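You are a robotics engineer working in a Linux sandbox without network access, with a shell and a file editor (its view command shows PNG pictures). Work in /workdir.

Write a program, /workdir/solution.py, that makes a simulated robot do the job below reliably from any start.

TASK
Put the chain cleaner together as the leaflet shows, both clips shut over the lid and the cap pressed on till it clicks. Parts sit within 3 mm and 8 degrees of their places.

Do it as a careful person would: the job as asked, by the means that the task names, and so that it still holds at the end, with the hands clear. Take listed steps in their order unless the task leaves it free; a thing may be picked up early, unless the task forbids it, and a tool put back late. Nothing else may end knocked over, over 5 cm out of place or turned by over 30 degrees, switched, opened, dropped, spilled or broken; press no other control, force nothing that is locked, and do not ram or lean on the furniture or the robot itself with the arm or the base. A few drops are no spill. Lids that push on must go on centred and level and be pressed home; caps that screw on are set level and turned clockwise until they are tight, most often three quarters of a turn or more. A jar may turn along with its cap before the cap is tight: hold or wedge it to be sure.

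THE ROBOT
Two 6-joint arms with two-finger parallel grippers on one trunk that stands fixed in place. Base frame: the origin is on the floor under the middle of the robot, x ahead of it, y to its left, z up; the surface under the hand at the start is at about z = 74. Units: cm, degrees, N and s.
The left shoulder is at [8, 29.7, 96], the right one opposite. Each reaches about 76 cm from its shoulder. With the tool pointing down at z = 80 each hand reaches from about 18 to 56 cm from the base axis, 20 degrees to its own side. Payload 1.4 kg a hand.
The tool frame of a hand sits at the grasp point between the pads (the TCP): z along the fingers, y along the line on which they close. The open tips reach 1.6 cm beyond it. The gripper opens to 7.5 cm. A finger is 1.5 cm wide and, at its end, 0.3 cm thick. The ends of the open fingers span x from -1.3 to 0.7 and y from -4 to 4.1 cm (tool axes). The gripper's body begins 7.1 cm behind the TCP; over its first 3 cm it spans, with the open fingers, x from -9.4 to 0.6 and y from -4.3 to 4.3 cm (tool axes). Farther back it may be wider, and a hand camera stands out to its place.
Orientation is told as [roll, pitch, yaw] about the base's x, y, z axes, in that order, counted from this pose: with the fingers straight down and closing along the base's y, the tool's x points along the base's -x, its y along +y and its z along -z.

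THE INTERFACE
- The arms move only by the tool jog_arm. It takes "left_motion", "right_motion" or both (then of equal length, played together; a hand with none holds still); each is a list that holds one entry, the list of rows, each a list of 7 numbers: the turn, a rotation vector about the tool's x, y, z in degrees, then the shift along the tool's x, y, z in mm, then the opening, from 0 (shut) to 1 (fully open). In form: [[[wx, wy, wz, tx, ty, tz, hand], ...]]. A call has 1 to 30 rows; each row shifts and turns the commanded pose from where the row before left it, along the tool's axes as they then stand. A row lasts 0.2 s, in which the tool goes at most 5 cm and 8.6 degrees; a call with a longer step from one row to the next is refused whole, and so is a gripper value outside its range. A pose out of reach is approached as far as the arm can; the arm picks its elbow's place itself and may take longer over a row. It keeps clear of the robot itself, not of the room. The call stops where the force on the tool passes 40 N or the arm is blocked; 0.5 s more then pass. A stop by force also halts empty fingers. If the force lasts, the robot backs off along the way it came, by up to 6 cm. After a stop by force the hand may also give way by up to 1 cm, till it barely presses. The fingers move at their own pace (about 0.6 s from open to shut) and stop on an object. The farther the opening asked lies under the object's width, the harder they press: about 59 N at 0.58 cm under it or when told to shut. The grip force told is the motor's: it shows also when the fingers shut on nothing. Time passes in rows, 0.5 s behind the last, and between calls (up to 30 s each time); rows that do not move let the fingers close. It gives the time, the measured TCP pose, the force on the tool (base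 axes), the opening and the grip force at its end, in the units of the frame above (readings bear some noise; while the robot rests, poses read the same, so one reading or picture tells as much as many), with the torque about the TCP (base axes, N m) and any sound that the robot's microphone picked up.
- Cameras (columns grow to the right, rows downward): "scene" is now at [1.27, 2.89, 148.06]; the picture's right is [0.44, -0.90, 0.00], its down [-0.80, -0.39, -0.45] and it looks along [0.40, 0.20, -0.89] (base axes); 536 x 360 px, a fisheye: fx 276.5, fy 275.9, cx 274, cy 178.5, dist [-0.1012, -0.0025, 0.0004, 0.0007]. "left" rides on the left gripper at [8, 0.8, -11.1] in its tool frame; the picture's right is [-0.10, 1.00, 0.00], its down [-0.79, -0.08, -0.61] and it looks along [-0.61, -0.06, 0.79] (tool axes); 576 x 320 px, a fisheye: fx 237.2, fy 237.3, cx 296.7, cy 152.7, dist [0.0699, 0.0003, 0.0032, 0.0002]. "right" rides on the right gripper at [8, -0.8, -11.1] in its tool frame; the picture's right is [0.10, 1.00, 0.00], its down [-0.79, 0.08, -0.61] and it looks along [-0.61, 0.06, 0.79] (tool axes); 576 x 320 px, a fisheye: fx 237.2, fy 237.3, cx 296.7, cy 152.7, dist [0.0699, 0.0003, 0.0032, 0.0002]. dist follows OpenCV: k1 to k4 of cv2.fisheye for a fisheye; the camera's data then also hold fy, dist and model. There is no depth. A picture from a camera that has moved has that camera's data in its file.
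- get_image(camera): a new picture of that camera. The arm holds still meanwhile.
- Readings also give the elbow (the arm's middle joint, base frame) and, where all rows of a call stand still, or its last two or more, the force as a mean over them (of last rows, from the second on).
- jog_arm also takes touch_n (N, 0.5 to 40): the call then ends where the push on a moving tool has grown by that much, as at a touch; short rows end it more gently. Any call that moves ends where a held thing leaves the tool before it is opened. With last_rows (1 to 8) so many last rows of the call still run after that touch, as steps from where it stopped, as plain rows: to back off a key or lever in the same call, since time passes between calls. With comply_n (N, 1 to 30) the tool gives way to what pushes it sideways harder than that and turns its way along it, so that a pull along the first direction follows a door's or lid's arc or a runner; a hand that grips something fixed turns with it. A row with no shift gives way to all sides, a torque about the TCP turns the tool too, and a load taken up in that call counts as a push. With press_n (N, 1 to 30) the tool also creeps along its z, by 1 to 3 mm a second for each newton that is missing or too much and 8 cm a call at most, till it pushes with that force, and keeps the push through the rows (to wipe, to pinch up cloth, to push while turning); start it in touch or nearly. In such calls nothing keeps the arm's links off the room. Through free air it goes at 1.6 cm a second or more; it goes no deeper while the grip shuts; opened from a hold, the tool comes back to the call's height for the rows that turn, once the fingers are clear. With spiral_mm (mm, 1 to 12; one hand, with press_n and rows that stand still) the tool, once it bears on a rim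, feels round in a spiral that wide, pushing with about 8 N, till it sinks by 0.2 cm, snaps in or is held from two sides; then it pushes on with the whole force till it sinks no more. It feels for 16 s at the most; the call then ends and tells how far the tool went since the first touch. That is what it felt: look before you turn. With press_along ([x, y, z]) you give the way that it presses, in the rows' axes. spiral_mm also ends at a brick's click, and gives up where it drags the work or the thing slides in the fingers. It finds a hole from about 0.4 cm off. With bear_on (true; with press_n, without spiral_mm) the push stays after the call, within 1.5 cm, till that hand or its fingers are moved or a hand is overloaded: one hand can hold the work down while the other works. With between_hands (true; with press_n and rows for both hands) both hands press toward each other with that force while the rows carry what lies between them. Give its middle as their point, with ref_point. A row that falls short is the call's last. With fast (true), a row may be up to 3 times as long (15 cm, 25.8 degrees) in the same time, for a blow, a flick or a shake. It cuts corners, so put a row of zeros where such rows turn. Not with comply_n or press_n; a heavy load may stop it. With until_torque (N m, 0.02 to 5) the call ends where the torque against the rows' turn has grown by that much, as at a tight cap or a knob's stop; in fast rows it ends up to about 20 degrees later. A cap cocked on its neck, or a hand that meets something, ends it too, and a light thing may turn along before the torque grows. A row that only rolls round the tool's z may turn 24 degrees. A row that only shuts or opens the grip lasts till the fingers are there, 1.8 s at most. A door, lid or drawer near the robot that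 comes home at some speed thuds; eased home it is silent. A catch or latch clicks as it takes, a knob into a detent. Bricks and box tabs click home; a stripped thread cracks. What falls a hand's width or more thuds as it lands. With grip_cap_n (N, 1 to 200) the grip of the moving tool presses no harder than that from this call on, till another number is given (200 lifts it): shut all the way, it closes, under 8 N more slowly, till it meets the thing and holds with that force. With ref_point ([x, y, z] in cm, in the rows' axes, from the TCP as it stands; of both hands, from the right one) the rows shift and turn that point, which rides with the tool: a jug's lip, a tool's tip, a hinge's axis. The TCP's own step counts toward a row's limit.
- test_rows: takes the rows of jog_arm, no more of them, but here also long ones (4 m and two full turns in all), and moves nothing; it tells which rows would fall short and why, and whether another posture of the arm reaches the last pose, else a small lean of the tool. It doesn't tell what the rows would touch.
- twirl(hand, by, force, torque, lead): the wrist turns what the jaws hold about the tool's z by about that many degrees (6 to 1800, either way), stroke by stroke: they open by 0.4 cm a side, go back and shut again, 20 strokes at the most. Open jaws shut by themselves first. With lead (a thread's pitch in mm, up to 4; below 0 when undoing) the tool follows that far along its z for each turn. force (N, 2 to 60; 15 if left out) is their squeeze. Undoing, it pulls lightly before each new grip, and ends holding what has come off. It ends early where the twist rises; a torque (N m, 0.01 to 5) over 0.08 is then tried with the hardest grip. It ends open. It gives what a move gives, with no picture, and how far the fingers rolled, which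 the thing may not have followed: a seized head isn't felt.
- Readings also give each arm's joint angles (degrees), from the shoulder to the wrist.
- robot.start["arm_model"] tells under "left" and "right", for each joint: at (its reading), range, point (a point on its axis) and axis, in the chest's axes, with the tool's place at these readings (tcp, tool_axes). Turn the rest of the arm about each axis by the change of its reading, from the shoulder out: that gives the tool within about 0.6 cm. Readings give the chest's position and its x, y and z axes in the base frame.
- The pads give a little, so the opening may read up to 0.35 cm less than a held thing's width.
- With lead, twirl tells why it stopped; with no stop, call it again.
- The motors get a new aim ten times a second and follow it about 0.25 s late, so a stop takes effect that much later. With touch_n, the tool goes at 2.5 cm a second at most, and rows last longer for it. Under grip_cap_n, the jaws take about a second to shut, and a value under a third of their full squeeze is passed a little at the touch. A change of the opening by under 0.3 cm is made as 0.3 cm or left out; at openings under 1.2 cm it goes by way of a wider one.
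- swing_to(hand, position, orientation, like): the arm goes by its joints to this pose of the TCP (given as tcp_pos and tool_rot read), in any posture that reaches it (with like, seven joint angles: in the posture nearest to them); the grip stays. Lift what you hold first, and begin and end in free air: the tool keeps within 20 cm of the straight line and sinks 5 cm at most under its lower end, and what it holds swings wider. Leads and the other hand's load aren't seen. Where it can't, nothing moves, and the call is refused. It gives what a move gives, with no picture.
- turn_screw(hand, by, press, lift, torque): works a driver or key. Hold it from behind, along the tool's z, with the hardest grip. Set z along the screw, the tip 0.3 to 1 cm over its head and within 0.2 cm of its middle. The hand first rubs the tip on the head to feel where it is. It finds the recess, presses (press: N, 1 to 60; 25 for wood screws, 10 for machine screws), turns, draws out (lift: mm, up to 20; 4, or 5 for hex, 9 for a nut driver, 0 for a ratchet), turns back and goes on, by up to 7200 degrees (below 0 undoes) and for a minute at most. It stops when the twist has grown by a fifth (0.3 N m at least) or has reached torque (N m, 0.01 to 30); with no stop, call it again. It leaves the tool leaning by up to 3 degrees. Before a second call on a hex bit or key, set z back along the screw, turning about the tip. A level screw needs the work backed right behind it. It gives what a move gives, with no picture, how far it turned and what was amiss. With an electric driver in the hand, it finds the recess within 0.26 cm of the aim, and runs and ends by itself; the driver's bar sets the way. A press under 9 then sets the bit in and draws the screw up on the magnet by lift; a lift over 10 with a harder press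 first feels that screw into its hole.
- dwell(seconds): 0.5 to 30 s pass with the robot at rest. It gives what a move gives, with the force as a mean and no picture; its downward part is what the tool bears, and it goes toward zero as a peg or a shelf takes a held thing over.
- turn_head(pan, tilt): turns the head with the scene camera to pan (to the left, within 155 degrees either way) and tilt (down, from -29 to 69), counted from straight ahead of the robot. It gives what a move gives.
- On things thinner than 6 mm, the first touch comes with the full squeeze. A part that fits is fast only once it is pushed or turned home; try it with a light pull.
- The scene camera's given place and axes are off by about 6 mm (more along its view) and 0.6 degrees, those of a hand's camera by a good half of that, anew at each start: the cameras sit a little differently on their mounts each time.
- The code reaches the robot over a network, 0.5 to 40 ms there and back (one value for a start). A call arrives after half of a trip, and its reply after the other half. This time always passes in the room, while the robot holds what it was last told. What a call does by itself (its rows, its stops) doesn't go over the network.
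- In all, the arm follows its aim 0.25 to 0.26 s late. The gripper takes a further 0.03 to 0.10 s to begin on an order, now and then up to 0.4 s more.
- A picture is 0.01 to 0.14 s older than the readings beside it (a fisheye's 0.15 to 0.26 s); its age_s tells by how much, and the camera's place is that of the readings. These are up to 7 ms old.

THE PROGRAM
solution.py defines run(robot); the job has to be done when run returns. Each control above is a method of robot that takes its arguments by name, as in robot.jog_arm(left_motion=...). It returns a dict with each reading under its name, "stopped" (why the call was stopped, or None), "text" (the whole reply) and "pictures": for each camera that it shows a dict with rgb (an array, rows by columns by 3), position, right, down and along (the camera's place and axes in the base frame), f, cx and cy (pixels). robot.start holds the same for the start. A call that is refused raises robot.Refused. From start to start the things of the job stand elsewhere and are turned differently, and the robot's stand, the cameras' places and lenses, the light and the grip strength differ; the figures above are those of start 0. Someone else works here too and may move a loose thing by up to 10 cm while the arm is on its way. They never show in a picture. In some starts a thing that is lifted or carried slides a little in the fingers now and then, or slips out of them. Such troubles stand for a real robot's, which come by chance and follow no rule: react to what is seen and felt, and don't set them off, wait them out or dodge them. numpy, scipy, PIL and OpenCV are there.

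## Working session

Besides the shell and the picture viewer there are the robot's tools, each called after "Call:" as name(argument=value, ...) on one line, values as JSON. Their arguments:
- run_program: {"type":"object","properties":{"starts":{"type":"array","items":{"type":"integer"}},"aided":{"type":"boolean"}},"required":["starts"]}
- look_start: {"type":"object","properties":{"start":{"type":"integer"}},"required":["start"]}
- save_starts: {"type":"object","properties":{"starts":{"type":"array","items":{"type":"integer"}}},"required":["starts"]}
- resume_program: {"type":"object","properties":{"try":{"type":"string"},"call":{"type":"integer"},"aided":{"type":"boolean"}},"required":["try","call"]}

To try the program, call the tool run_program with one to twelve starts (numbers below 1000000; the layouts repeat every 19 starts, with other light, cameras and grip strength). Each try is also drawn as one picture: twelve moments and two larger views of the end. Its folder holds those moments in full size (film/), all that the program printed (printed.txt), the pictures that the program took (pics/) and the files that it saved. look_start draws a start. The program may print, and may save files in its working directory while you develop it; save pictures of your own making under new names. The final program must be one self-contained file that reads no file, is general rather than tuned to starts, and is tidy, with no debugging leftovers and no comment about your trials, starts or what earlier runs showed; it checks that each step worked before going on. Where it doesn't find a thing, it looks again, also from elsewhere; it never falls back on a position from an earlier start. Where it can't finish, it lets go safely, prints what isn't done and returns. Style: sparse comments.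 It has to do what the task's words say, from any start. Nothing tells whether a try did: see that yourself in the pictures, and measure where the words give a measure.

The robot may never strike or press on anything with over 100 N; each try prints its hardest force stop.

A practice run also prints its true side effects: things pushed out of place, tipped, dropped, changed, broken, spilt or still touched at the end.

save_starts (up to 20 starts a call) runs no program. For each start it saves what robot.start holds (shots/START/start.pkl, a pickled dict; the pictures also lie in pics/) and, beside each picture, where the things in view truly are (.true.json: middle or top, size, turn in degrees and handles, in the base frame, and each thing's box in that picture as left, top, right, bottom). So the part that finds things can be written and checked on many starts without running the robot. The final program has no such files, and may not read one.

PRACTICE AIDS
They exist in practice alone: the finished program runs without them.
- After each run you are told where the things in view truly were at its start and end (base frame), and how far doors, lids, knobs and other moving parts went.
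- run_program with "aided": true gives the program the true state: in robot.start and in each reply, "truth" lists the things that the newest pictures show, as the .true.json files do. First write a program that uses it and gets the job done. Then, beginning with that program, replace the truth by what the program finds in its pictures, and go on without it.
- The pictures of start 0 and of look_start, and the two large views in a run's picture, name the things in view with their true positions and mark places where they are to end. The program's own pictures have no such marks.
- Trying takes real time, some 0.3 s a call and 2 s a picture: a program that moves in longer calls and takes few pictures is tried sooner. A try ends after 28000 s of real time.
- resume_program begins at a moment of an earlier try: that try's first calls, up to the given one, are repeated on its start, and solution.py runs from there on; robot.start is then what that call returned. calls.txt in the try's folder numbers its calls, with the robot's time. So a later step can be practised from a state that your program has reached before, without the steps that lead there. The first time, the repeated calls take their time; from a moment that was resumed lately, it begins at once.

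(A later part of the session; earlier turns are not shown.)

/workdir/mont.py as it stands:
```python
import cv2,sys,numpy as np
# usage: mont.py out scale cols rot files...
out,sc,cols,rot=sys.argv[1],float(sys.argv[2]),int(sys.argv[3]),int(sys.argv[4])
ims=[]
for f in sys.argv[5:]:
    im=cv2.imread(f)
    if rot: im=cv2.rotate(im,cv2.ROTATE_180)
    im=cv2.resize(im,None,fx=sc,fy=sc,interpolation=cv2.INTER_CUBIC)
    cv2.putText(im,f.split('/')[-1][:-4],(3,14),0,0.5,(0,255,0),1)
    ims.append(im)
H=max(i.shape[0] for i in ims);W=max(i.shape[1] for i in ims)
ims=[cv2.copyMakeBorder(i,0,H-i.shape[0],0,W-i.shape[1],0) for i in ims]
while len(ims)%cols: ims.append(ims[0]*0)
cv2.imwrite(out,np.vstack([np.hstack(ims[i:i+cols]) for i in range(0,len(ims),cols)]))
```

View /workdir/tmp/a.png

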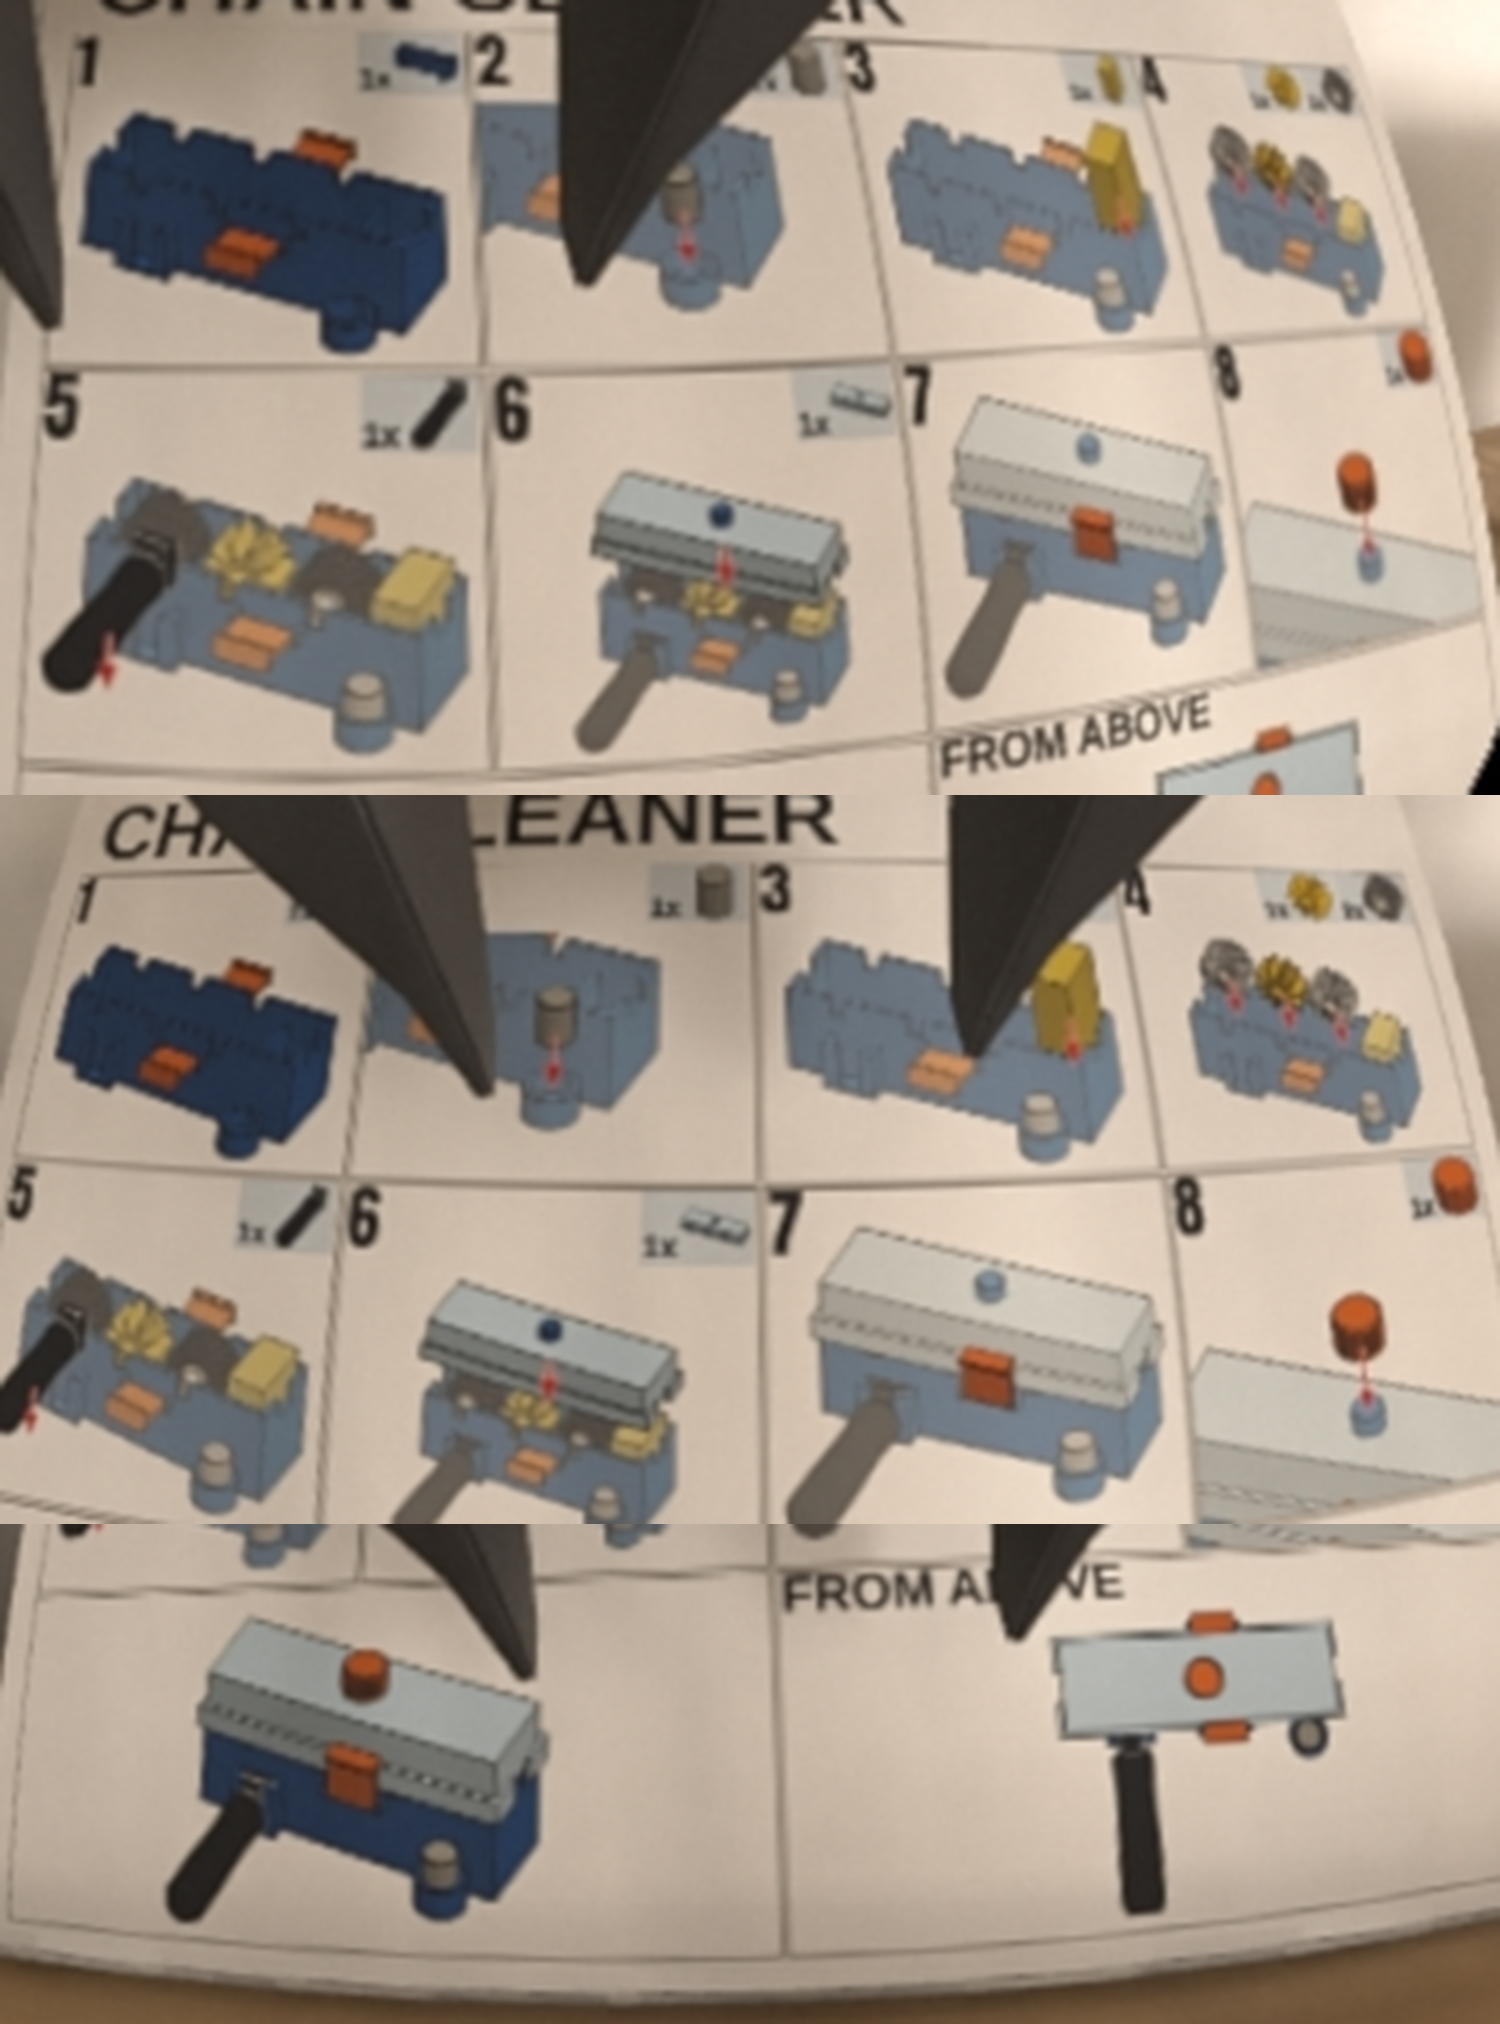

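```bash
cd /workdir; cat > lib1.py <<'E'
import numpy as np, cv2, pickle, json
from scipy.spatial.transform import Rotation as Rot
R0=np.diag([-1.,1,-1])
def rpy2R(r): return Rot.from_euler('xyz',r,degrees=True).as_matrix()@R0
def R2rpy(R): return Rot.from_matrix(R@R0).as_euler('xyz',degrees=True)
def mk(R,p):
    T=np.eye(4);T[:3,:3]=R;T[:3,3]=p;return T
def inv(T): return mk(T[:3,:3].T,-T[:3,:3].T@T[:3,3])
def rv(v): return cv2.Rodrigues(np.asarray(v,float))[0]
def lg(R): return Rot.from_matrix(R).as_rotvec()
def P(p,rpy): return mk(rpy2R(rpy),p)
def pose(rep,h): return P(rep[h+'_tcp_pos'],rep[h+'_tool_rot'])
J6=[0,1,3,4,5,6]
class Kin:
    def __init__(s,start,h):
        m=start['arm_model'][h]
        s.at=np.array(m['at'])[J6]; s.rng=np.array(m['range'])[J6]
        s.pt=np.array(m['point'])[J6]+start['chest position']; s.ax=np.array(m['axis'])[J6]
        s.ax/=np.linalg.norm(s.ax,axis=1)[:,None]
        s.T0=mk(Rot.from_matrix(np.array(m['tool_axes']).T).as_matrix(),np.array(m['tcp'])+start['chest position'])
    def fk(s,q,jac=False):
        T=np.eye(4);A=[];B=[]
        for a,p,d in zip(s.ax,s.pt,np.radians(q-s.at)):
            A.append(T[:3,:3]@a);B.append(T[:3,:3]@p+T[:3,3])
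            R=rv(a*d);T=T@mk(R,p-R@p)
        T=T@s.T0
        if not jac: return T
        A=np.array(A);B=np.array(B)
        return T,np.vstack([np.cross(A,T[:3,3]-B).T,A.T])
    def ik(s,T,q):
        q=np.array(q,float)
        for i in range(40):
            F,J=s.fk(q,True)
            e=np.r_[T[:3,3]-F[:3,3],20*lg(T[:3,:3]@F[:3,:3].T)]
            if np.linalg.norm(e)<1e-4: break
            J[3:]*=20
            d=np.degrees(np.linalg.solve(J.T@J+0.05*np.eye(6),J.T@e))
            q=np.clip(q+d*min(1,25/np.abs(d).max()),s.rng[:,0],s.rng[:,1])
        return q,np.linalg.norm(e)
def rows_between(A,B,g,step=3.0,ang=7.0):
    r=lg(A[:3,:3].T@B[:3,:3]); d=B[:3,3]-A[:3,3]
    n=int(max(1,np.ceil(np.linalg.norm(d)/step),np.ceil(np.degrees(np.linalg.norm(r))/ang)))
    rows=[];Rc=A[:3,:3].copy()
    for i in range(n):
        rows.append([*np.degrees(r/n),*(Rc.T@d/n*10),g]); Rc=Rc@rv(r/n)
    return [[float(x) for x in r] for r in rows]
class Bot:
    def __init__(s,robot):
        s.r=robot; s.rep=robot.start; s.log=[]
        s.kin={h:Kin(robot.start,h) for h in ('left','right')}
        s.cmd={h:pose(s.rep,h) for h in ('left','right')}
        s.g={'left':1,'right':1}
    def q(s,h): return np.array(s.rep[h+'_joint angles'])[J6]
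    def go(s,h,T,g=None,hold=0,step=3.0,ang=7.0,**kw):
        if g is not None: s.g[h]=g
        rows=rows_between(s.cmd[h],T,s.g[h],step,ang)+[[0,0,0,0,0,0,s.g[h]]]*hold
        for i in range(0,len(rows),30):
            s.rep=s.r.jog_arm(**{h+'_motion':[rows[i:i+30]]},**kw)
        s.cmd[h]=T.copy()
        bad=[l for l in s.rep['text'].split('\n') if 'reach' in l]
        if bad or s.rep['stopped']:
            print('!!',bad,s.rep['stopped']); s.cmd[h]=pose(s.rep,h)
        s.log.append(('go',h,T.copy(),{k:v for k,v in s.rep.items() if k!='pictures'}))
    def pic(s,c):
        r=s.r.get_image(camera=c)
        s.log.append(('pic',c,r['pictures'][c],{k:v for k,v in s.rep.items() if k!='pictures'},r.get('truth')))
        return r['pictures'][c]
    def save(s): pickle.dump(s.log,open('log.pkl','wb'))
E
python3 - <<'E'
import sys; sys.path.insert(0,'/workdir')
from lib1 import *
np.set_printoptions(precision=3,suppress=True,linewidth=150)
S=[pickle.load(open(f'/workdir/shots/{i}/start.pkl','rb')) for i in range(19)]
for h in ('left','right'):
  k=Kin(S[0],h)
  for s in S[:19]:
    q=np.array(s['arm_model'][h]['at'])[J6]
    F=k.fk(q);T=pose(s,h)
    p=s['pictures'][h]
    C=inv(T)@mk(np.array([p['right'],p['down'],p['along']]).T,p['position'])
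    print(h,q,T[:3,3],F[:3,3]-T[:3,3],np.degrees(lg(F[:3,:3]@T[:3,:3].T)),C[:3,3],np.degrees(lg(C[:3,:3])),p['f'],p['cx'],p['cy'],p['dist'][0])
  T,J=k.fk(np.array([0,0,90,90,90,0.]),True);print(T);print(J)
for i,s in enumerate(S):
    print(i,s['head pan, tilt'],s['pictures']['scene']['position'],s['pictures']['scene']['f'],[round(float(cv2.Laplacian(cv2.cvtColor(s['pictures'][c]['rgb'],cv2.COLOR_RGB2GRAY),cv2.CV_32F)[60:260,150:450].std()),1) for c in ('scene','left','right')])
E
```

```text
left [10.    5.74 89.39 84.02 89.97  9.68] [ 31.08  24.81 101.95] [0.   0.03 0.01] [ 0.027 -0.031 -0.016] [  7.971   0.819 -11.025] [-28.328 -31.323  91.739] 237.2 296.7 152.7 0.0699
left [15.04 11.51 95.21 72.69 90.16 14.49] [33.19 21.63 96.5 ] [ 0.007 -0.008 -0.01 ] [ 0.007 -0.01  -0.047] [  7.993   0.829 -11.014] [-28.443 -31.365  91.804] 237.2 296.7 152.7 0.0699
left [14.41 11.02 96.07 73.52 90.9  13.88] [32.62 22.33 96.46] [ 0.011  0.03  -0.011] [ 0.02  -0.022 -0.029] [  7.983   0.833 -11.012] [-28.476 -31.342  91.818] 237.2 296.7 152.7 0.0699
left [12.27  8.01 99.45 72.16 89.91 11.81] [31.92 23.39 96.45] [-0.025  0.052  0.007] [0.035 0.048 0.043] [  8.001   0.851 -11.039] [-28.461 -31.338  91.793] 237.2 296.7 152.7 0.0699
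left [12.66  8.77 89.98 80.44 90.54 12.26] [ 32.38  23.27 100.19] [-0.018  0.034  0.006] [-0.044 -0.004  0.003] [  8.004   0.85  -11.011] [-28.409 -31.462  91.846] 237.2 296.7 152.7 0.0699
left [18.28 16.15 89.27 73.92 89.89 17.53] [34.68 19.1  96.57] [-0.014  0.023 -0.018] [-0.003  0.005  0.053] [  7.988   0.799 -11.019] [-28.448 -31.359  91.737] 237.2 296.7 152.7 0.0699
left [13.19  9.01 93.21 76.78 90.55 12.66] [32.58 22.94 98.65] [-0.012  0.029 -0.009] [0.018 0.005 0.074] [  7.968   0.822 -11.011] [-28.381 -31.343  91.749] 237.2 296.7 152.7 0.0699
left [ 9.86  4.79 97.16 77.72 89.76  9.43] [30.69 24.9  99.05] [0.016 0.026 0.002] [ 0.009  0.015 -0.028] [  7.969   0.836 -11.026] [-28.371 -31.482  91.788] 237.2 296.7 152.7 0.0699
left [  9.56   4.5  103.4   71.83  90.29   9.16] [30.56 25.24 96.42] [-0.011  0.023  0.023] [ 0.043 -0.011  0.002] [  7.988   0.802 -11.049] [-28.515 -31.288  91.714] 237.2 296.7 152.7 0.0699
left [-36.18   5.26  97.5   77.9   89.66 -35.39] [25.39 47.19 98.74] [-0.028  0.027 -0.014] [ 0.04   0.043 -0.008] [  7.985   0.816 -10.999] [-28.465 -31.296  91.792] 237.2 296.7 152.7 0.0699
left [10.65  5.93 93.61 79.89 89.74 10.23] [ 31.17  24.4  100.05] [ 0.02   0.014 -0.005] [ 0.043 -0.014 -0.017] [  7.961   0.817 -11.026] [-28.543 -31.379  91.759] 237.2 296.7 152.7 0.0699
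left [27.96 10.64 96.23 72.6  88.8  27.52] [29.97 14.57 96.58] [-0.019  0.043 -0.022] [-0.009 -0.014  0.056] [  8.009   0.831 -10.998] [-28.386 -31.449  91.704] 237.2 296.7 152.7 0.0699
left [34.21 20.57 83.48 75.4  89.18 33.28] [31.84  9.21 96.56] [ 0.     0.036 -0.   ] [ 0.013 -0.008  0.068] [  7.979   0.819 -11.026] [-28.408 -31.31   91.832] 237.2 296.7 152.7 0.0699
left [-41.04   4.61 103.79  72.05  90.51 -40.17] [23.44 49.14 96.3 ] [-0.005  0.019 -0.004] [-0.001 -0.026 -0.029] [  8.003   0.823 -11.002] [-28.459 -31.458  91.79 ] 237.2 296.7 152.7 0.0699
left [-12.28  -6.15 102.33  83.19  91.14 -13.72] [ 25.44  35.62 101.52] [-0.027  0.035  0.003] [-0.044 -0.039  0.064] [  8.      0.82  -11.026] [-28.372 -31.5    91.676] 237.2 296.7 152.7 0.0699
left [-36.62   5.42 103.3   72.62  90.61 -35.65] [24.85 47.37 96.19] [-0.027  0.057 -0.002] [0.013 0.046 0.061] [  7.979   0.823 -11.033] [-28.53  -31.275  91.785] 237.2 296.7 152.7 0.0699
left [25.49  6.33 89.56 83.47 91.15 24.9 ] [ 29.    17.34 101.59] [-0.027  0.047 -0.005] [-0.026  0.037  0.011] [  7.988   0.868 -11.024] [-28.363 -31.391  91.704] 237.2 296.7 152.7 0.0699
left [14.6  11.19 95.42 72.79 90.09 14.19] [33.12 21.83 96.56] [0.002 0.04  0.008] [ 0.04  -0.002 -0.007] [  7.981   0.834 -11.016] [-28.449 -31.21   91.83 ] 237.2 296.7 152.7 0.0699
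left [-6.04  7.94 99.28 72.17 90.95 -7.09] [32.49 33.61 96.57] [-0.009  0.038 -0.01 ] [0.018 0.013 0.053] [  7.968   0.838 -11.017] [-28.308 -31.421  91.812] 237.2 296.7 152.7 0.0699
[[ -1.     -0.     -0.     28.101]
 [ -0.      1.     -0.     30.023]
 [  0.     -0.     -1.    104.368]
 [  0.      0.      0.      1.   ]]
[[  0.003   8.368 -18.034 -24.029  -0.     -0.006]
 [-22.101  -0.      0.001   0.001  16.63   -4.4  ]
 [  0.    -20.101 -20.101   4.4     0.001   0.   ]
 [  0.      0.      0.      0.      1.      0.   ]
 [  0.      1.      1.      1.      0.      0.   ]
 [ -1.      0.     -0.     -0.     -0.      1.   ]]
right [46.38 20.78 82.9  75.33 88.72 45.58] [26.86 -3.02 96.72] [ 0.    0.02 -0.01] [-0.003  0.024  0.02 ] [  8.134  -0.709 -11.056] [-30.399 -27.628  81.047] 237.2 296.7 152.7 0.0699
right [45.69 19.39 85.06 75.23 90.   44.7 ] [26.83 -4.22 96.54] [0.002 0.008 0.009] [ 0.02  -0.024 -0.005] [  8.146  -0.699 -11.061] [-30.608 -27.715  81.082] 237.2 296.7 152.7 0.0699
right [-27.45   6.19 102.52  72.91  89.66 -26.62] [ 27.63 -43.34  96.15] [ 0.012 -0.001 -0.003] [ 0.032  0.002 -0.018] [  8.121  -0.717 -11.053] [-30.574 -27.696  81.171] 237.2 296.7 152.7 0.0699
right [44.11 16.22 89.04 74.   91.12 43.2 ] [26.92 -6.01 96.57] [-0.034  0.015 -0.009] [-0.015 -0.003  0.012] [  8.163  -0.726 -11.054] [-30.584 -27.762  81.141] 237.2 296.7 152.7 0.0699
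right [46.12 19.85 84.29 75.04 90.55 45.  ] [27.02 -3.88 96.57] [ 0.018  0.032 -0.009] [-0.015  0.034  0.02 ] [  8.124  -0.692 -11.066] [-30.526 -27.743  81.187] 237.2 296.7 152.7 0.0699
right [-29.8    5.79  95.25  80.45  91.09 -28.8 ] [ 26.77 -44.73  99.59] [ 0.039  0.017 -0.008] [-0.034  0.038  0.017] [  8.111  -0.714 -11.058] [-30.496 -27.717  81.09 ] 237.2 296.7 152.7 0.0699
right [-25.81   6.28 101.81  73.26  90.31 -24.91] [ 28.09 -42.84  96.41] [0.002 0.009 0.006] [-0.011 -0.038  0.013] [  8.151  -0.716 -11.048] [-30.485 -27.776  81.134] 237.2 296.7 152.7 0.0699
right [-23.39   6.56 101.79  73.47  89.61 -22.43] [ 28.62 -41.49  96.3 ] [0.004 0.011 0.007] [-0.043  0.041 -0.045] [  8.119  -0.691 -11.077] [-30.421 -27.872  81.134] 237.2 296.7 152.7 0.0699
right [47.25 22.38 80.68 76.45 88.99 46.04] [26.82 -2.38 96.72] [0.006 0.024 0.   ] [-0.051 -0.012  0.024] [  8.118  -0.69  -11.049] [-30.569 -27.728  80.988] 237.2 296.7 152.7 0.0699
right [33.42 18.82 85.76 74.85 90.35 32.25] [ 31.7  -10.37  96.55] [-0.015  0.027 -0.005] [0.003 0.035 0.074] [  8.003  -0.714 -10.889] [-30.605 -27.653  81.048] 237.2 296.7 152.7 0.0699
right [-24.75   6.59 101.9   73.29  90.77 -23.82] [ 28.22 -42.43  96.28] [ 0.005 -0.006 -0.005] [ 0.015 -0.054 -0.013] [  8.13   -0.722 -11.053] [-30.69  -27.798  81.045] 237.2 296.7 152.7 0.0699
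right [29.65 12.73 93.78 74.22 89.15 28.95] [ 29.89 -13.66  96.6 ] [ 0.012  0.017 -0.007] [-0.013 -0.046  0.004] [  8.134  -0.716 -11.051] [-30.488 -27.849  81.089] 237.2 296.7 152.7 0.0699
right [17.94 15.94 89.68 73.59 88.93 17.49] [ 34.59 -19.05  96.52] [ 0.014  0.043 -0.014] [-0.045 -0.027  0.058] [  8.13   -0.692 -11.056] [-30.523 -27.731  81.154] 237.2 296.7 152.7 0.0699
right [-25.19   6.61 102.18  73.08  91.28 -24.48] [ 28.05 -42.79  96.19] [-0.021  0.015 -0.021] [0.012 0.039 0.009] [  8.133  -0.701 -11.051] [-30.536 -27.729  81.107] 237.2 296.7 152.7 0.0699
right [50.19 28.   72.67 78.78 89.15 48.81] [26.9   0.62 96.68] [ 0.     0.031 -0.019] [-0.031 -0.021 -0.008] [  8.142  -0.68  -11.051] [-30.452 -27.819  81.084] 237.2 296.7 152.7 0.0699
right [30.99 15.03 83.82 80.3  90.78 30.06] [ 31.15 -12.59  99.54] [0.    0.019 0.001] [-0.053 -0.023  0.031] [  8.15   -0.697 -11.076] [-30.648 -27.724  81.121] 237.2 296.7 152.7 0.0699
right [43.17 14.42 91.54 73.69 90.98 42.29] [26.56 -7.07 96.51] [-0.021  0.023 -0.01 ] [ 0.005 -0.015 -0.013] [  8.158  -0.686 -11.054] [-30.538 -27.743  81.074] 237.2 296.7 152.7 0.0699
right [45.4  18.73 85.82 74.93 91.24 44.29] [27.08 -4.78 96.53] [-0.003  0.033  0.002] [-0.029 -0.036  0.015] [  8.143  -0.696 -11.057] [-30.565 -27.647  81.11 ] 237.2 296.7 152.7 0.0699
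right [48.21 23.99 78.39 76.99 88.81 47.12] [26.84 -1.38 96.74] [-0.031  0.035 -0.007] [-0.035  0.045  0.007] [  8.086  -0.658 -10.972] [-30.404 -27.797  81.181] 237.2 296.7 152.7 0.0699
[[ -1.     -0.     -0.     28.097]
 [ -0.      1.     -0.    -29.986]
 [  0.     -0.     -1.    104.367]
 [  0.      0.      0.      1.   ]]
[[  0.006   8.367 -18.03  -24.034  -0.001  -0.002]
 [ 22.097   0.     -0.     -0.001 -16.636   4.404]
 [ -0.    -20.096 -20.096   4.402   0.009  -0.   ]
 [  0.     -0.     -0.     -0.     -1.     -0.   ]
 [  0.      1.      1.      1.      0.     -0.   ]
 [  1.      0.      0.      0.      0.     -1.   ]]
0 [26.2, 63.3] [  1.27   2.89 148.06] 276.5 [22.6, 9.9, 9.8]
1 [1.5, 60.6] [  2.28   0.18 148.38] 276.5 [26.0, 14.2, 12.4]
2 [22.7, 37.0] [  3.85   3.53 151.72] 276.5 [15.6, 13.4, 15.8]
3 [-6.5, 50.2] [  3.4   -0.92 149.74] 276.5 [20.7, 8.9, 5.9]
4 [10.7, 42.1] [  4.03   1.63 150.93] 276.5 [15.6, 10.7, 14.0]
5 [-9.4, 65.2] [  1.61  -1.04 147.85] 276.5 [20.9, 7.0, 12.5]
6 [-18.7, 54.9] [  2.56  -2.42 149.09] 276.5 [27.5, 6.8, 8.6]
7 [-10.8, 62.0] [  1.99  -1.26 148.2 ] 276.5 [24.2, 10.8, 9.5]
8 [40.4, 56.3] [  1.04   4.79 148.92] 276.5 [22.2, 10.7, 21.9]
9 [-24.9, 66.6] [  0.94  -2.57 147.7 ] 276.5 [21.4, 11.1, 15.9]
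10 [18.7, 68.8] [  0.9    1.86 147.47] 276.5 [12.4, 7.4, 8.9]
11 [-24.2, 58.6] [  1.91  -2.92 148.62] 276.5 [14.7, 10.9, 10.4]
12 [-35.3, 41.4] [  2.61  -5.11 151.04] 276.5 [27.2, 10.4, 10.5]
13 [2.1, 68.8] [  1.2    0.21 147.47] 276.5 [23.3, 13.5, 12.9]
14 [36.7, 61.6] [  0.81   4.04 148.25] 276.5 [12.5, 7.5, 12.3]
15 [11.7, 35.4] [  4.47   1.87 151.99] 276.5 [14.1, 7.1, 8.9]
16 [28.0, 65.4] [  0.93   2.94 147.82] 276.5 [17.2, 8.4, 11.4]
17 [10.8, 41.7] [  4.06   1.65 150.99] 276.5 [19.7, 9.1, 5.2]
18 [6.7, 54.3] [  2.97   0.89 149.18] 276.5 [25.0, 9.4, 11.6]
```

```bash
cd /workdir; cat lib1.py > solution.py; cat >> solution.py <<'E'
def run(robot):
    b=Bot(robot)
    b.go('right',P([20,-45,100],[0,0,0]))
    tr=robot.start['truth']
    h='left';k=b.kin[h]
    def view(c,yaw,z,off=3.0,pitch=0):
        R=rv([0,0,np.radians(yaw)])@rpy2R([0,pitch,0])
        x=R[:,0].copy();x[2]=0;x/=np.linalg.norm(x)
        p=np.array([c[0],c[1],z])-off*x
        T=mk(R,p)
        q,e=k.ik(T,b.q(h))
        if e>0.01 or abs(q[5])>112 or q[2]<15: print('skip',c,yaw,z); return
        b.go(h,T,hold=1); b.pic(h)
    tub=[t for t in tr if 'tub' in t['name']][0]
    a=np.radians(tub['yaw']);ex=np.array([np.cos(a),np.sin(a)]);ey=np.array([-ex[1],ex[0]])
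    c=np.array(tub['centre'][:2])+1.1*ey
    b.go(h,P([c[0],c[1],92],[0,0,0]))
    for yaw in (-130,-90,-45,0,45,85):
        for s in (-5,0,5):
            view(c+s*ex,yaw,83,off=2 if s else 5)
    for t in tr:
        if any(w in t['name'] for w in ('wheel','handle','cap','magnet','sponge','lid')):
            for yaw in (-120,-60,0,60):
                view(t['centre'],yaw,82.5,off=3)
    b.save()
E
```

```text
(no output)
```

Call:
run_program(starts=[0,16], aided=true)

```text
start 0: the program ran to its end; ended at 103 s after 76 calls; force stops 0; side effects: none; picture: runs/005_start0/film.png
truly, at the start (base frame, cm): blue cleaner tub middle [35.6, 14.5, 76.4], turned 1.0 degrees; round magnet middle [36.9, -6.6, 75.1], turned 162.0 degrees; yellow sponge middle [43.8, 22.3, 76.7], turned 58.0 degrees; brush wheel middle [55.5, 6.9, 75.6], turned 132.0 degrees; paddle wheel middle [41.3, 5.8, 75.6], turned -117.0 degrees; brush wheel middle [50.1, 13.8, 75.6], turned -174.0 degrees; clear cleaner lid middle [47.4, -9.5, 75.8], turned -118.0 degrees; black handle middle [34.4, 28.0, 75.1], turned 6.0 degrees; orange filler cap middle [35.3, 8.2, 74.6], turned -102.0 degrees; back orange clip middle [36.4, 19.6, 77.6], turned to 80.0 degrees (shut 0.0, open 80.0); front orange clip middle [36.5, 11.6, 77.6], turned to 80.0 degrees (shut 0.0, open 80.0); twenty-one tooth sprocket middle [23.9, -24.6, 77.7], turned -107.0 degrees; sixteen tooth sprocket middle [35.1, -24.4, 77.7], turned -119.0 degrees; thirteen tooth sprocket middle [44.5, -25.2, 77.7], turned -112.0 degrees; scrap tray middle [47.2, 40.8, 75.1], turned -90.0 degrees; fifteen tooth sprocket middle [34.1, -34.4, 77.7], turned -83.0 degrees
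truly, at the end (base frame, cm): blue cleaner tub middle [35.6, 14.5, 76.4], turned 1.0 degrees; round magnet middle [36.9, -6.6, 75.1], turned 162.0 degrees; yellow sponge middle [43.8, 22.3, 76.7], turned 58.0 degrees; brush wheel middle [55.5, 6.9, 75.6], turned 132.0 degrees; paddle wheel middle [41.3, 5.8, 75.6], turned -117.0 degrees; brush wheel middle [50.1, 13.8, 75.6], turned -174.0 degrees; clear cleaner lid middle [47.4, -9.5, 75.8], turned -118.0 degrees; black handle middle [39.0, 32.0, 75.1], turned 9.0 degrees; orange filler cap middle [35.3, 8.2, 74.6], turned -102.0 degrees; front orange clip middle [36.5, 11.6, 77.6], turned to 80.0 degrees (shut 0.0, open 80.0); back orange clip middle [36.4, 19.6, 77.6], turned to 80.0 degrees (shut 0.0, open 80.0); seventeen tooth sprocket middle [23.3, -46.2, 77.7], turned -68.0 degrees; nineteen tooth sprocket middle [23.5, -36.0, 77.7], turned -104.0 degrees; blue spacer middle [22.3, -55.7, 77.1], turned -90.0 degrees; fourteen tooth sprocket middle [33.5, -44.6, 77.7], turned -74.0 degrees; blue spacer middle [28.7, -55.7, 77.1], turned -90.0 degrees
truly, parts that move: back orange clip turns from 0 (shut) to 80 (open) degrees: 80 at the start, 80 to 80 on the way, 80 at the end; front orange clip turns from 0 (shut) to 80 (open) degrees: 80 at the start, 80 to 80 on the way, 80 at the end
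skip [36.9, -6.6, 75.1] -120 82.5
skip [36.9, -6.6, 75.1] -60 82.5
skip [36.9, -6.6, 75.1] 0 82.5
skip [55.5, 6.9, 75.6] -120 82.5
skip [55.5, 6.9, 75.6] -60 82.5
skip [55.5, 6.9, 75.6] 0 82.5
skip [55.5, 6.9, 75.6] 60 82.5
skip [50.1, 13.8, 75.6] -60 82.5
skip [50.1, 13.8, 75.6] 0 82.5
skip [47.4, -9.5, 75.8] -120 82.5
skip [47.4, -9.5, 75.8] -60 82.5
skip [47.4, -9.5, 75.8] 0 82.5
skip [47.4, -9.5, 75.8] 60 82.5

start 16: the program ran to its end; ended at 81 s after 60 calls; force stops 0; side effects: none; picture: runs/005_start16/film.png
truly, at the start (base frame, cm): blue cleaner tub middle [42.1, 6.2, 76.4], turned -102.0 degrees; round magnet middle [32.7, 23.8, 75.1], turned -80.0 degrees; yellow sponge middle [57.6, -8.2, 76.7], turned 118.0 degrees; brush wheel middle [45.6, 24.0, 75.6], turned -51.0 degrees; paddle wheel middle [57.8, 25.4, 75.6], turned -37.0 degrees; brush wheel middle [55.8, 4.0, 75.6], turned -48.0 degrees; clear cleaner lid middle [71.1, 8.8, 75.8], turned 129.0 degrees; black handle middle [36.9, 32.6, 75.1], turned 1.0 degrees; orange filler cap middle [50.4, 17.1, 74.6], turned 80.0 degrees; front orange clip middle [39.1, 5.9, 77.6], turned to 80.0 degrees (shut 0.0, open 80.0); back orange clip middle [46.9, 4.3, 77.6], turned to 80.0 degrees (shut 0.0, open 80.0); scrap tray middle [25.7, 41.0, 75.1], turned -45.0 degrees; twenty-one tooth sprocket middle [55.5, -21.7, 77.7], turned -62.0 degrees; new seal middle [17.1, 44.7, 74.5], turned -45.0 degrees; sixteen tooth sprocket middle [63.3, -13.6, 77.7], turned -74.0 degrees; worn seal middle [22.8, 50.3, 74.5], turned -45.0 degrees
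truly, at the end (base frame, cm): blue cleaner tub middle [42.1, 6.2, 76.4], turned -102.0 degrees; round magnet middle [32.7, 23.8, 75.1], turned -80.0 degrees; yellow sponge middle [57.6, -8.2, 76.7], turned 118.0 degrees; brush wheel middle [45.6, 24.0, 75.6], turned -51.0 degrees; paddle wheel middle [57.8, 25.4, 75.6], turned -37.0 degrees; brush wheel middle [55.8, 4.0, 75.6], turned -48.0 degrees; clear cleaner lid middle [71.1, 8.8, 75.8], turned 129.0 degrees; black handle middle [36.9, 32.6, 75.1], turned 1.0 degrees; orange filler cap middle [50.4, 17.1, 74.6], turned 80.0 degrees; back orange clip middle [46.9, 4.3, 77.6], turned to 80.0 degrees (shut 0.0, open 80.0); front orange clip middle [39.1, 5.9, 77.6], turned to 80.0 degrees (shut 0.0, open 80.0); leaflet middle [67.6, 38.7, 87.3], turned -37.0 degrees; scrap tray middle [25.7, 41.0, 75.1], turned -45.0 degrees; thirteen tooth sprocket middle [70.5, -7.6, 77.7], turned -67.0 degrees; sixteen tooth sprocket middle [63.3, -13.6, 77.7], turned -74.0 degrees; twenty-one tooth sprocket middle [55.5, -21.7, 77.7], turned -62.0 degrees
truly, parts that move: front orange clip turns from 0 (shut) to 80 (open) degrees: 80 at the start, 80 to 80 on the way, 80 at the end; back orange clip turns from 0 (shut) to 80 (open) degrees: 80 at the start, 80 to 80 on the way, 80 at the end
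skip [43.17596236  5.97129714] -45 83
skip [42.13640391  1.08055914] -45 83
skip [42.13640391  1.08055914] 85 83
skip [32.7, 23.8, 75.1] -120 82.5
skip [57.6, -8.2, 76.7] -120 82.5
skip [57.6, -8.2, 76.7] -60 82.5
skip [57.6, -8.2, 76.7] 0 82.5
skip [57.6, -8.2, 76.7] 60 82.5
skip [57.8, 25.4, 75.6] -60 82.5
skip [57.8, 25.4, 75.6] 0 82.5
skip [57.8, 25.4, 75.6] 60 82.5
skip [55.8, 4.0, 75.6] -120 82.5
skip [55.8, 4.0, 75.6] -60 82.5
skip [55.8, 4.0, 75.6] 0 82.5
skip [55.8, 4.0, 75.6] 60 82.5
skip [71.1, 8.8, 75.8] -120 82.5
skip [71.1, 8.8, 75.8] -60 82.5
skip [71.1, 8.8, 75.8] 0 82.5
skip [71.1, 8.8, 75.8] 60 82.5
skip [36.9, 32.6, 75.1] -120 82.5
skip [50.4, 17.1, 74.6] 0 82.5
```

```bash
cd /workdir; ls runs/005_start0; python3 mont.py tmp/a.png 1 3 1 $(ls runs/005_start0/pics/*left.png | tail -n +2 | head -18)
```

```text
calls.txt
film
film.png
log.pkl
pics
printed.txt
solution.py
```

View /workdir/tmp/a.png

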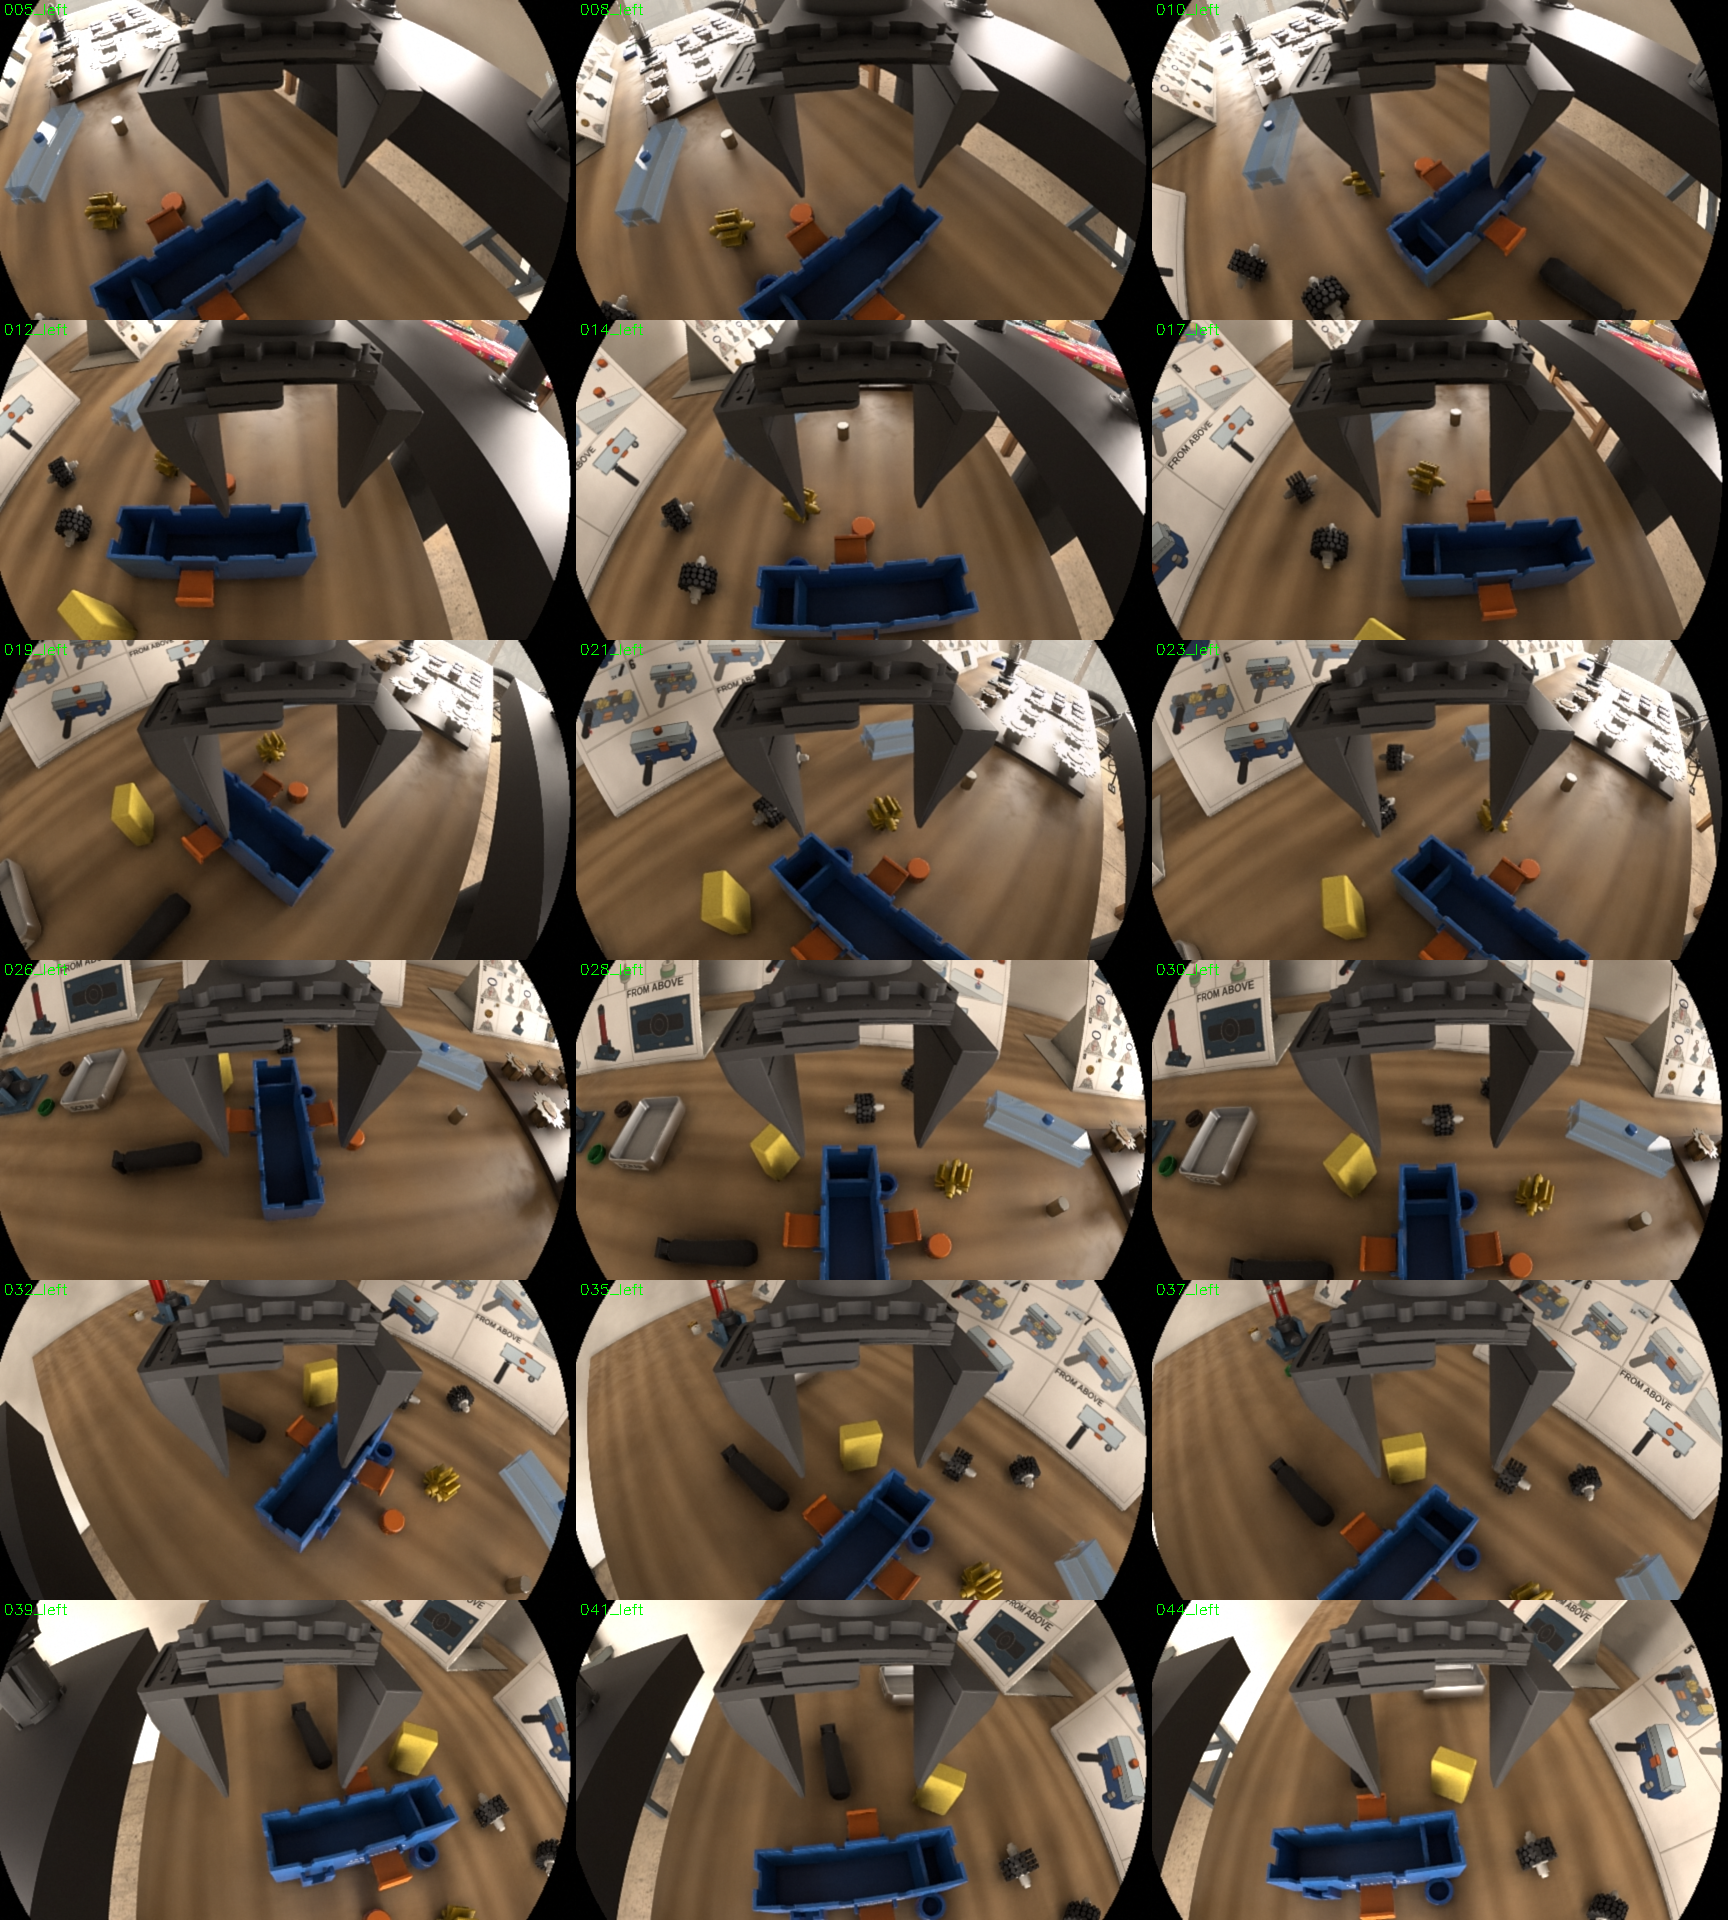

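```bash
cd /workdir; cat > crop.py <<'E'
import cv2,sys,numpy as np
# crop.py out scale cols  file:cx:cy:w:h ...   (coords in the 180-rotated picture)
out,sc,cols=sys.argv[1],float(sys.argv[2]),int(sys.argv[3])
ims=[]
for a in sys.argv[4:]:
    f,cx,cy,w,h=a.split(':');cx,cy,w,h=map(int,(cx,cy,w,h))
    im=cv2.rotate(cv2.imread(f),cv2.ROTATE_180)
    im=cv2.getRectSubPix(im,(w,h),(cx-.5,cy-.5))
    im=(255*(im/255.)**0.65).astype(np.uint8)
    ims.append(cv2.resize(im,None,fx=sc,fy=sc,interpolation=cv2.INTER_LANCZOS4))
H=max(i.shape[0] for i in ims);W=max(i.shape[1] for i in ims)
ims=[cv2.copyMakeBorder(i,0,H-i.shape[0],0,W-i.shape[1],0) for i in ims]
while len(ims)%cols: ims.append(ims[0]*0)
cv2.imwrite(out,np.vstack([np.hstack(ims[i:i+cols]) for i in range(0,len(ims),cols)]))
E
d=runs/005_start0/pics; python3 crop.py tmp/a.png 6 1 $d/039_left.png:360:235:240:130 $d/044_left.png:220:260:240:120;  python3 mont.py tmp/b.png 0.8 3 1 $(ls runs/005_start0/pics/*left.png | tail -n +20)
```

```text
(no output)
```

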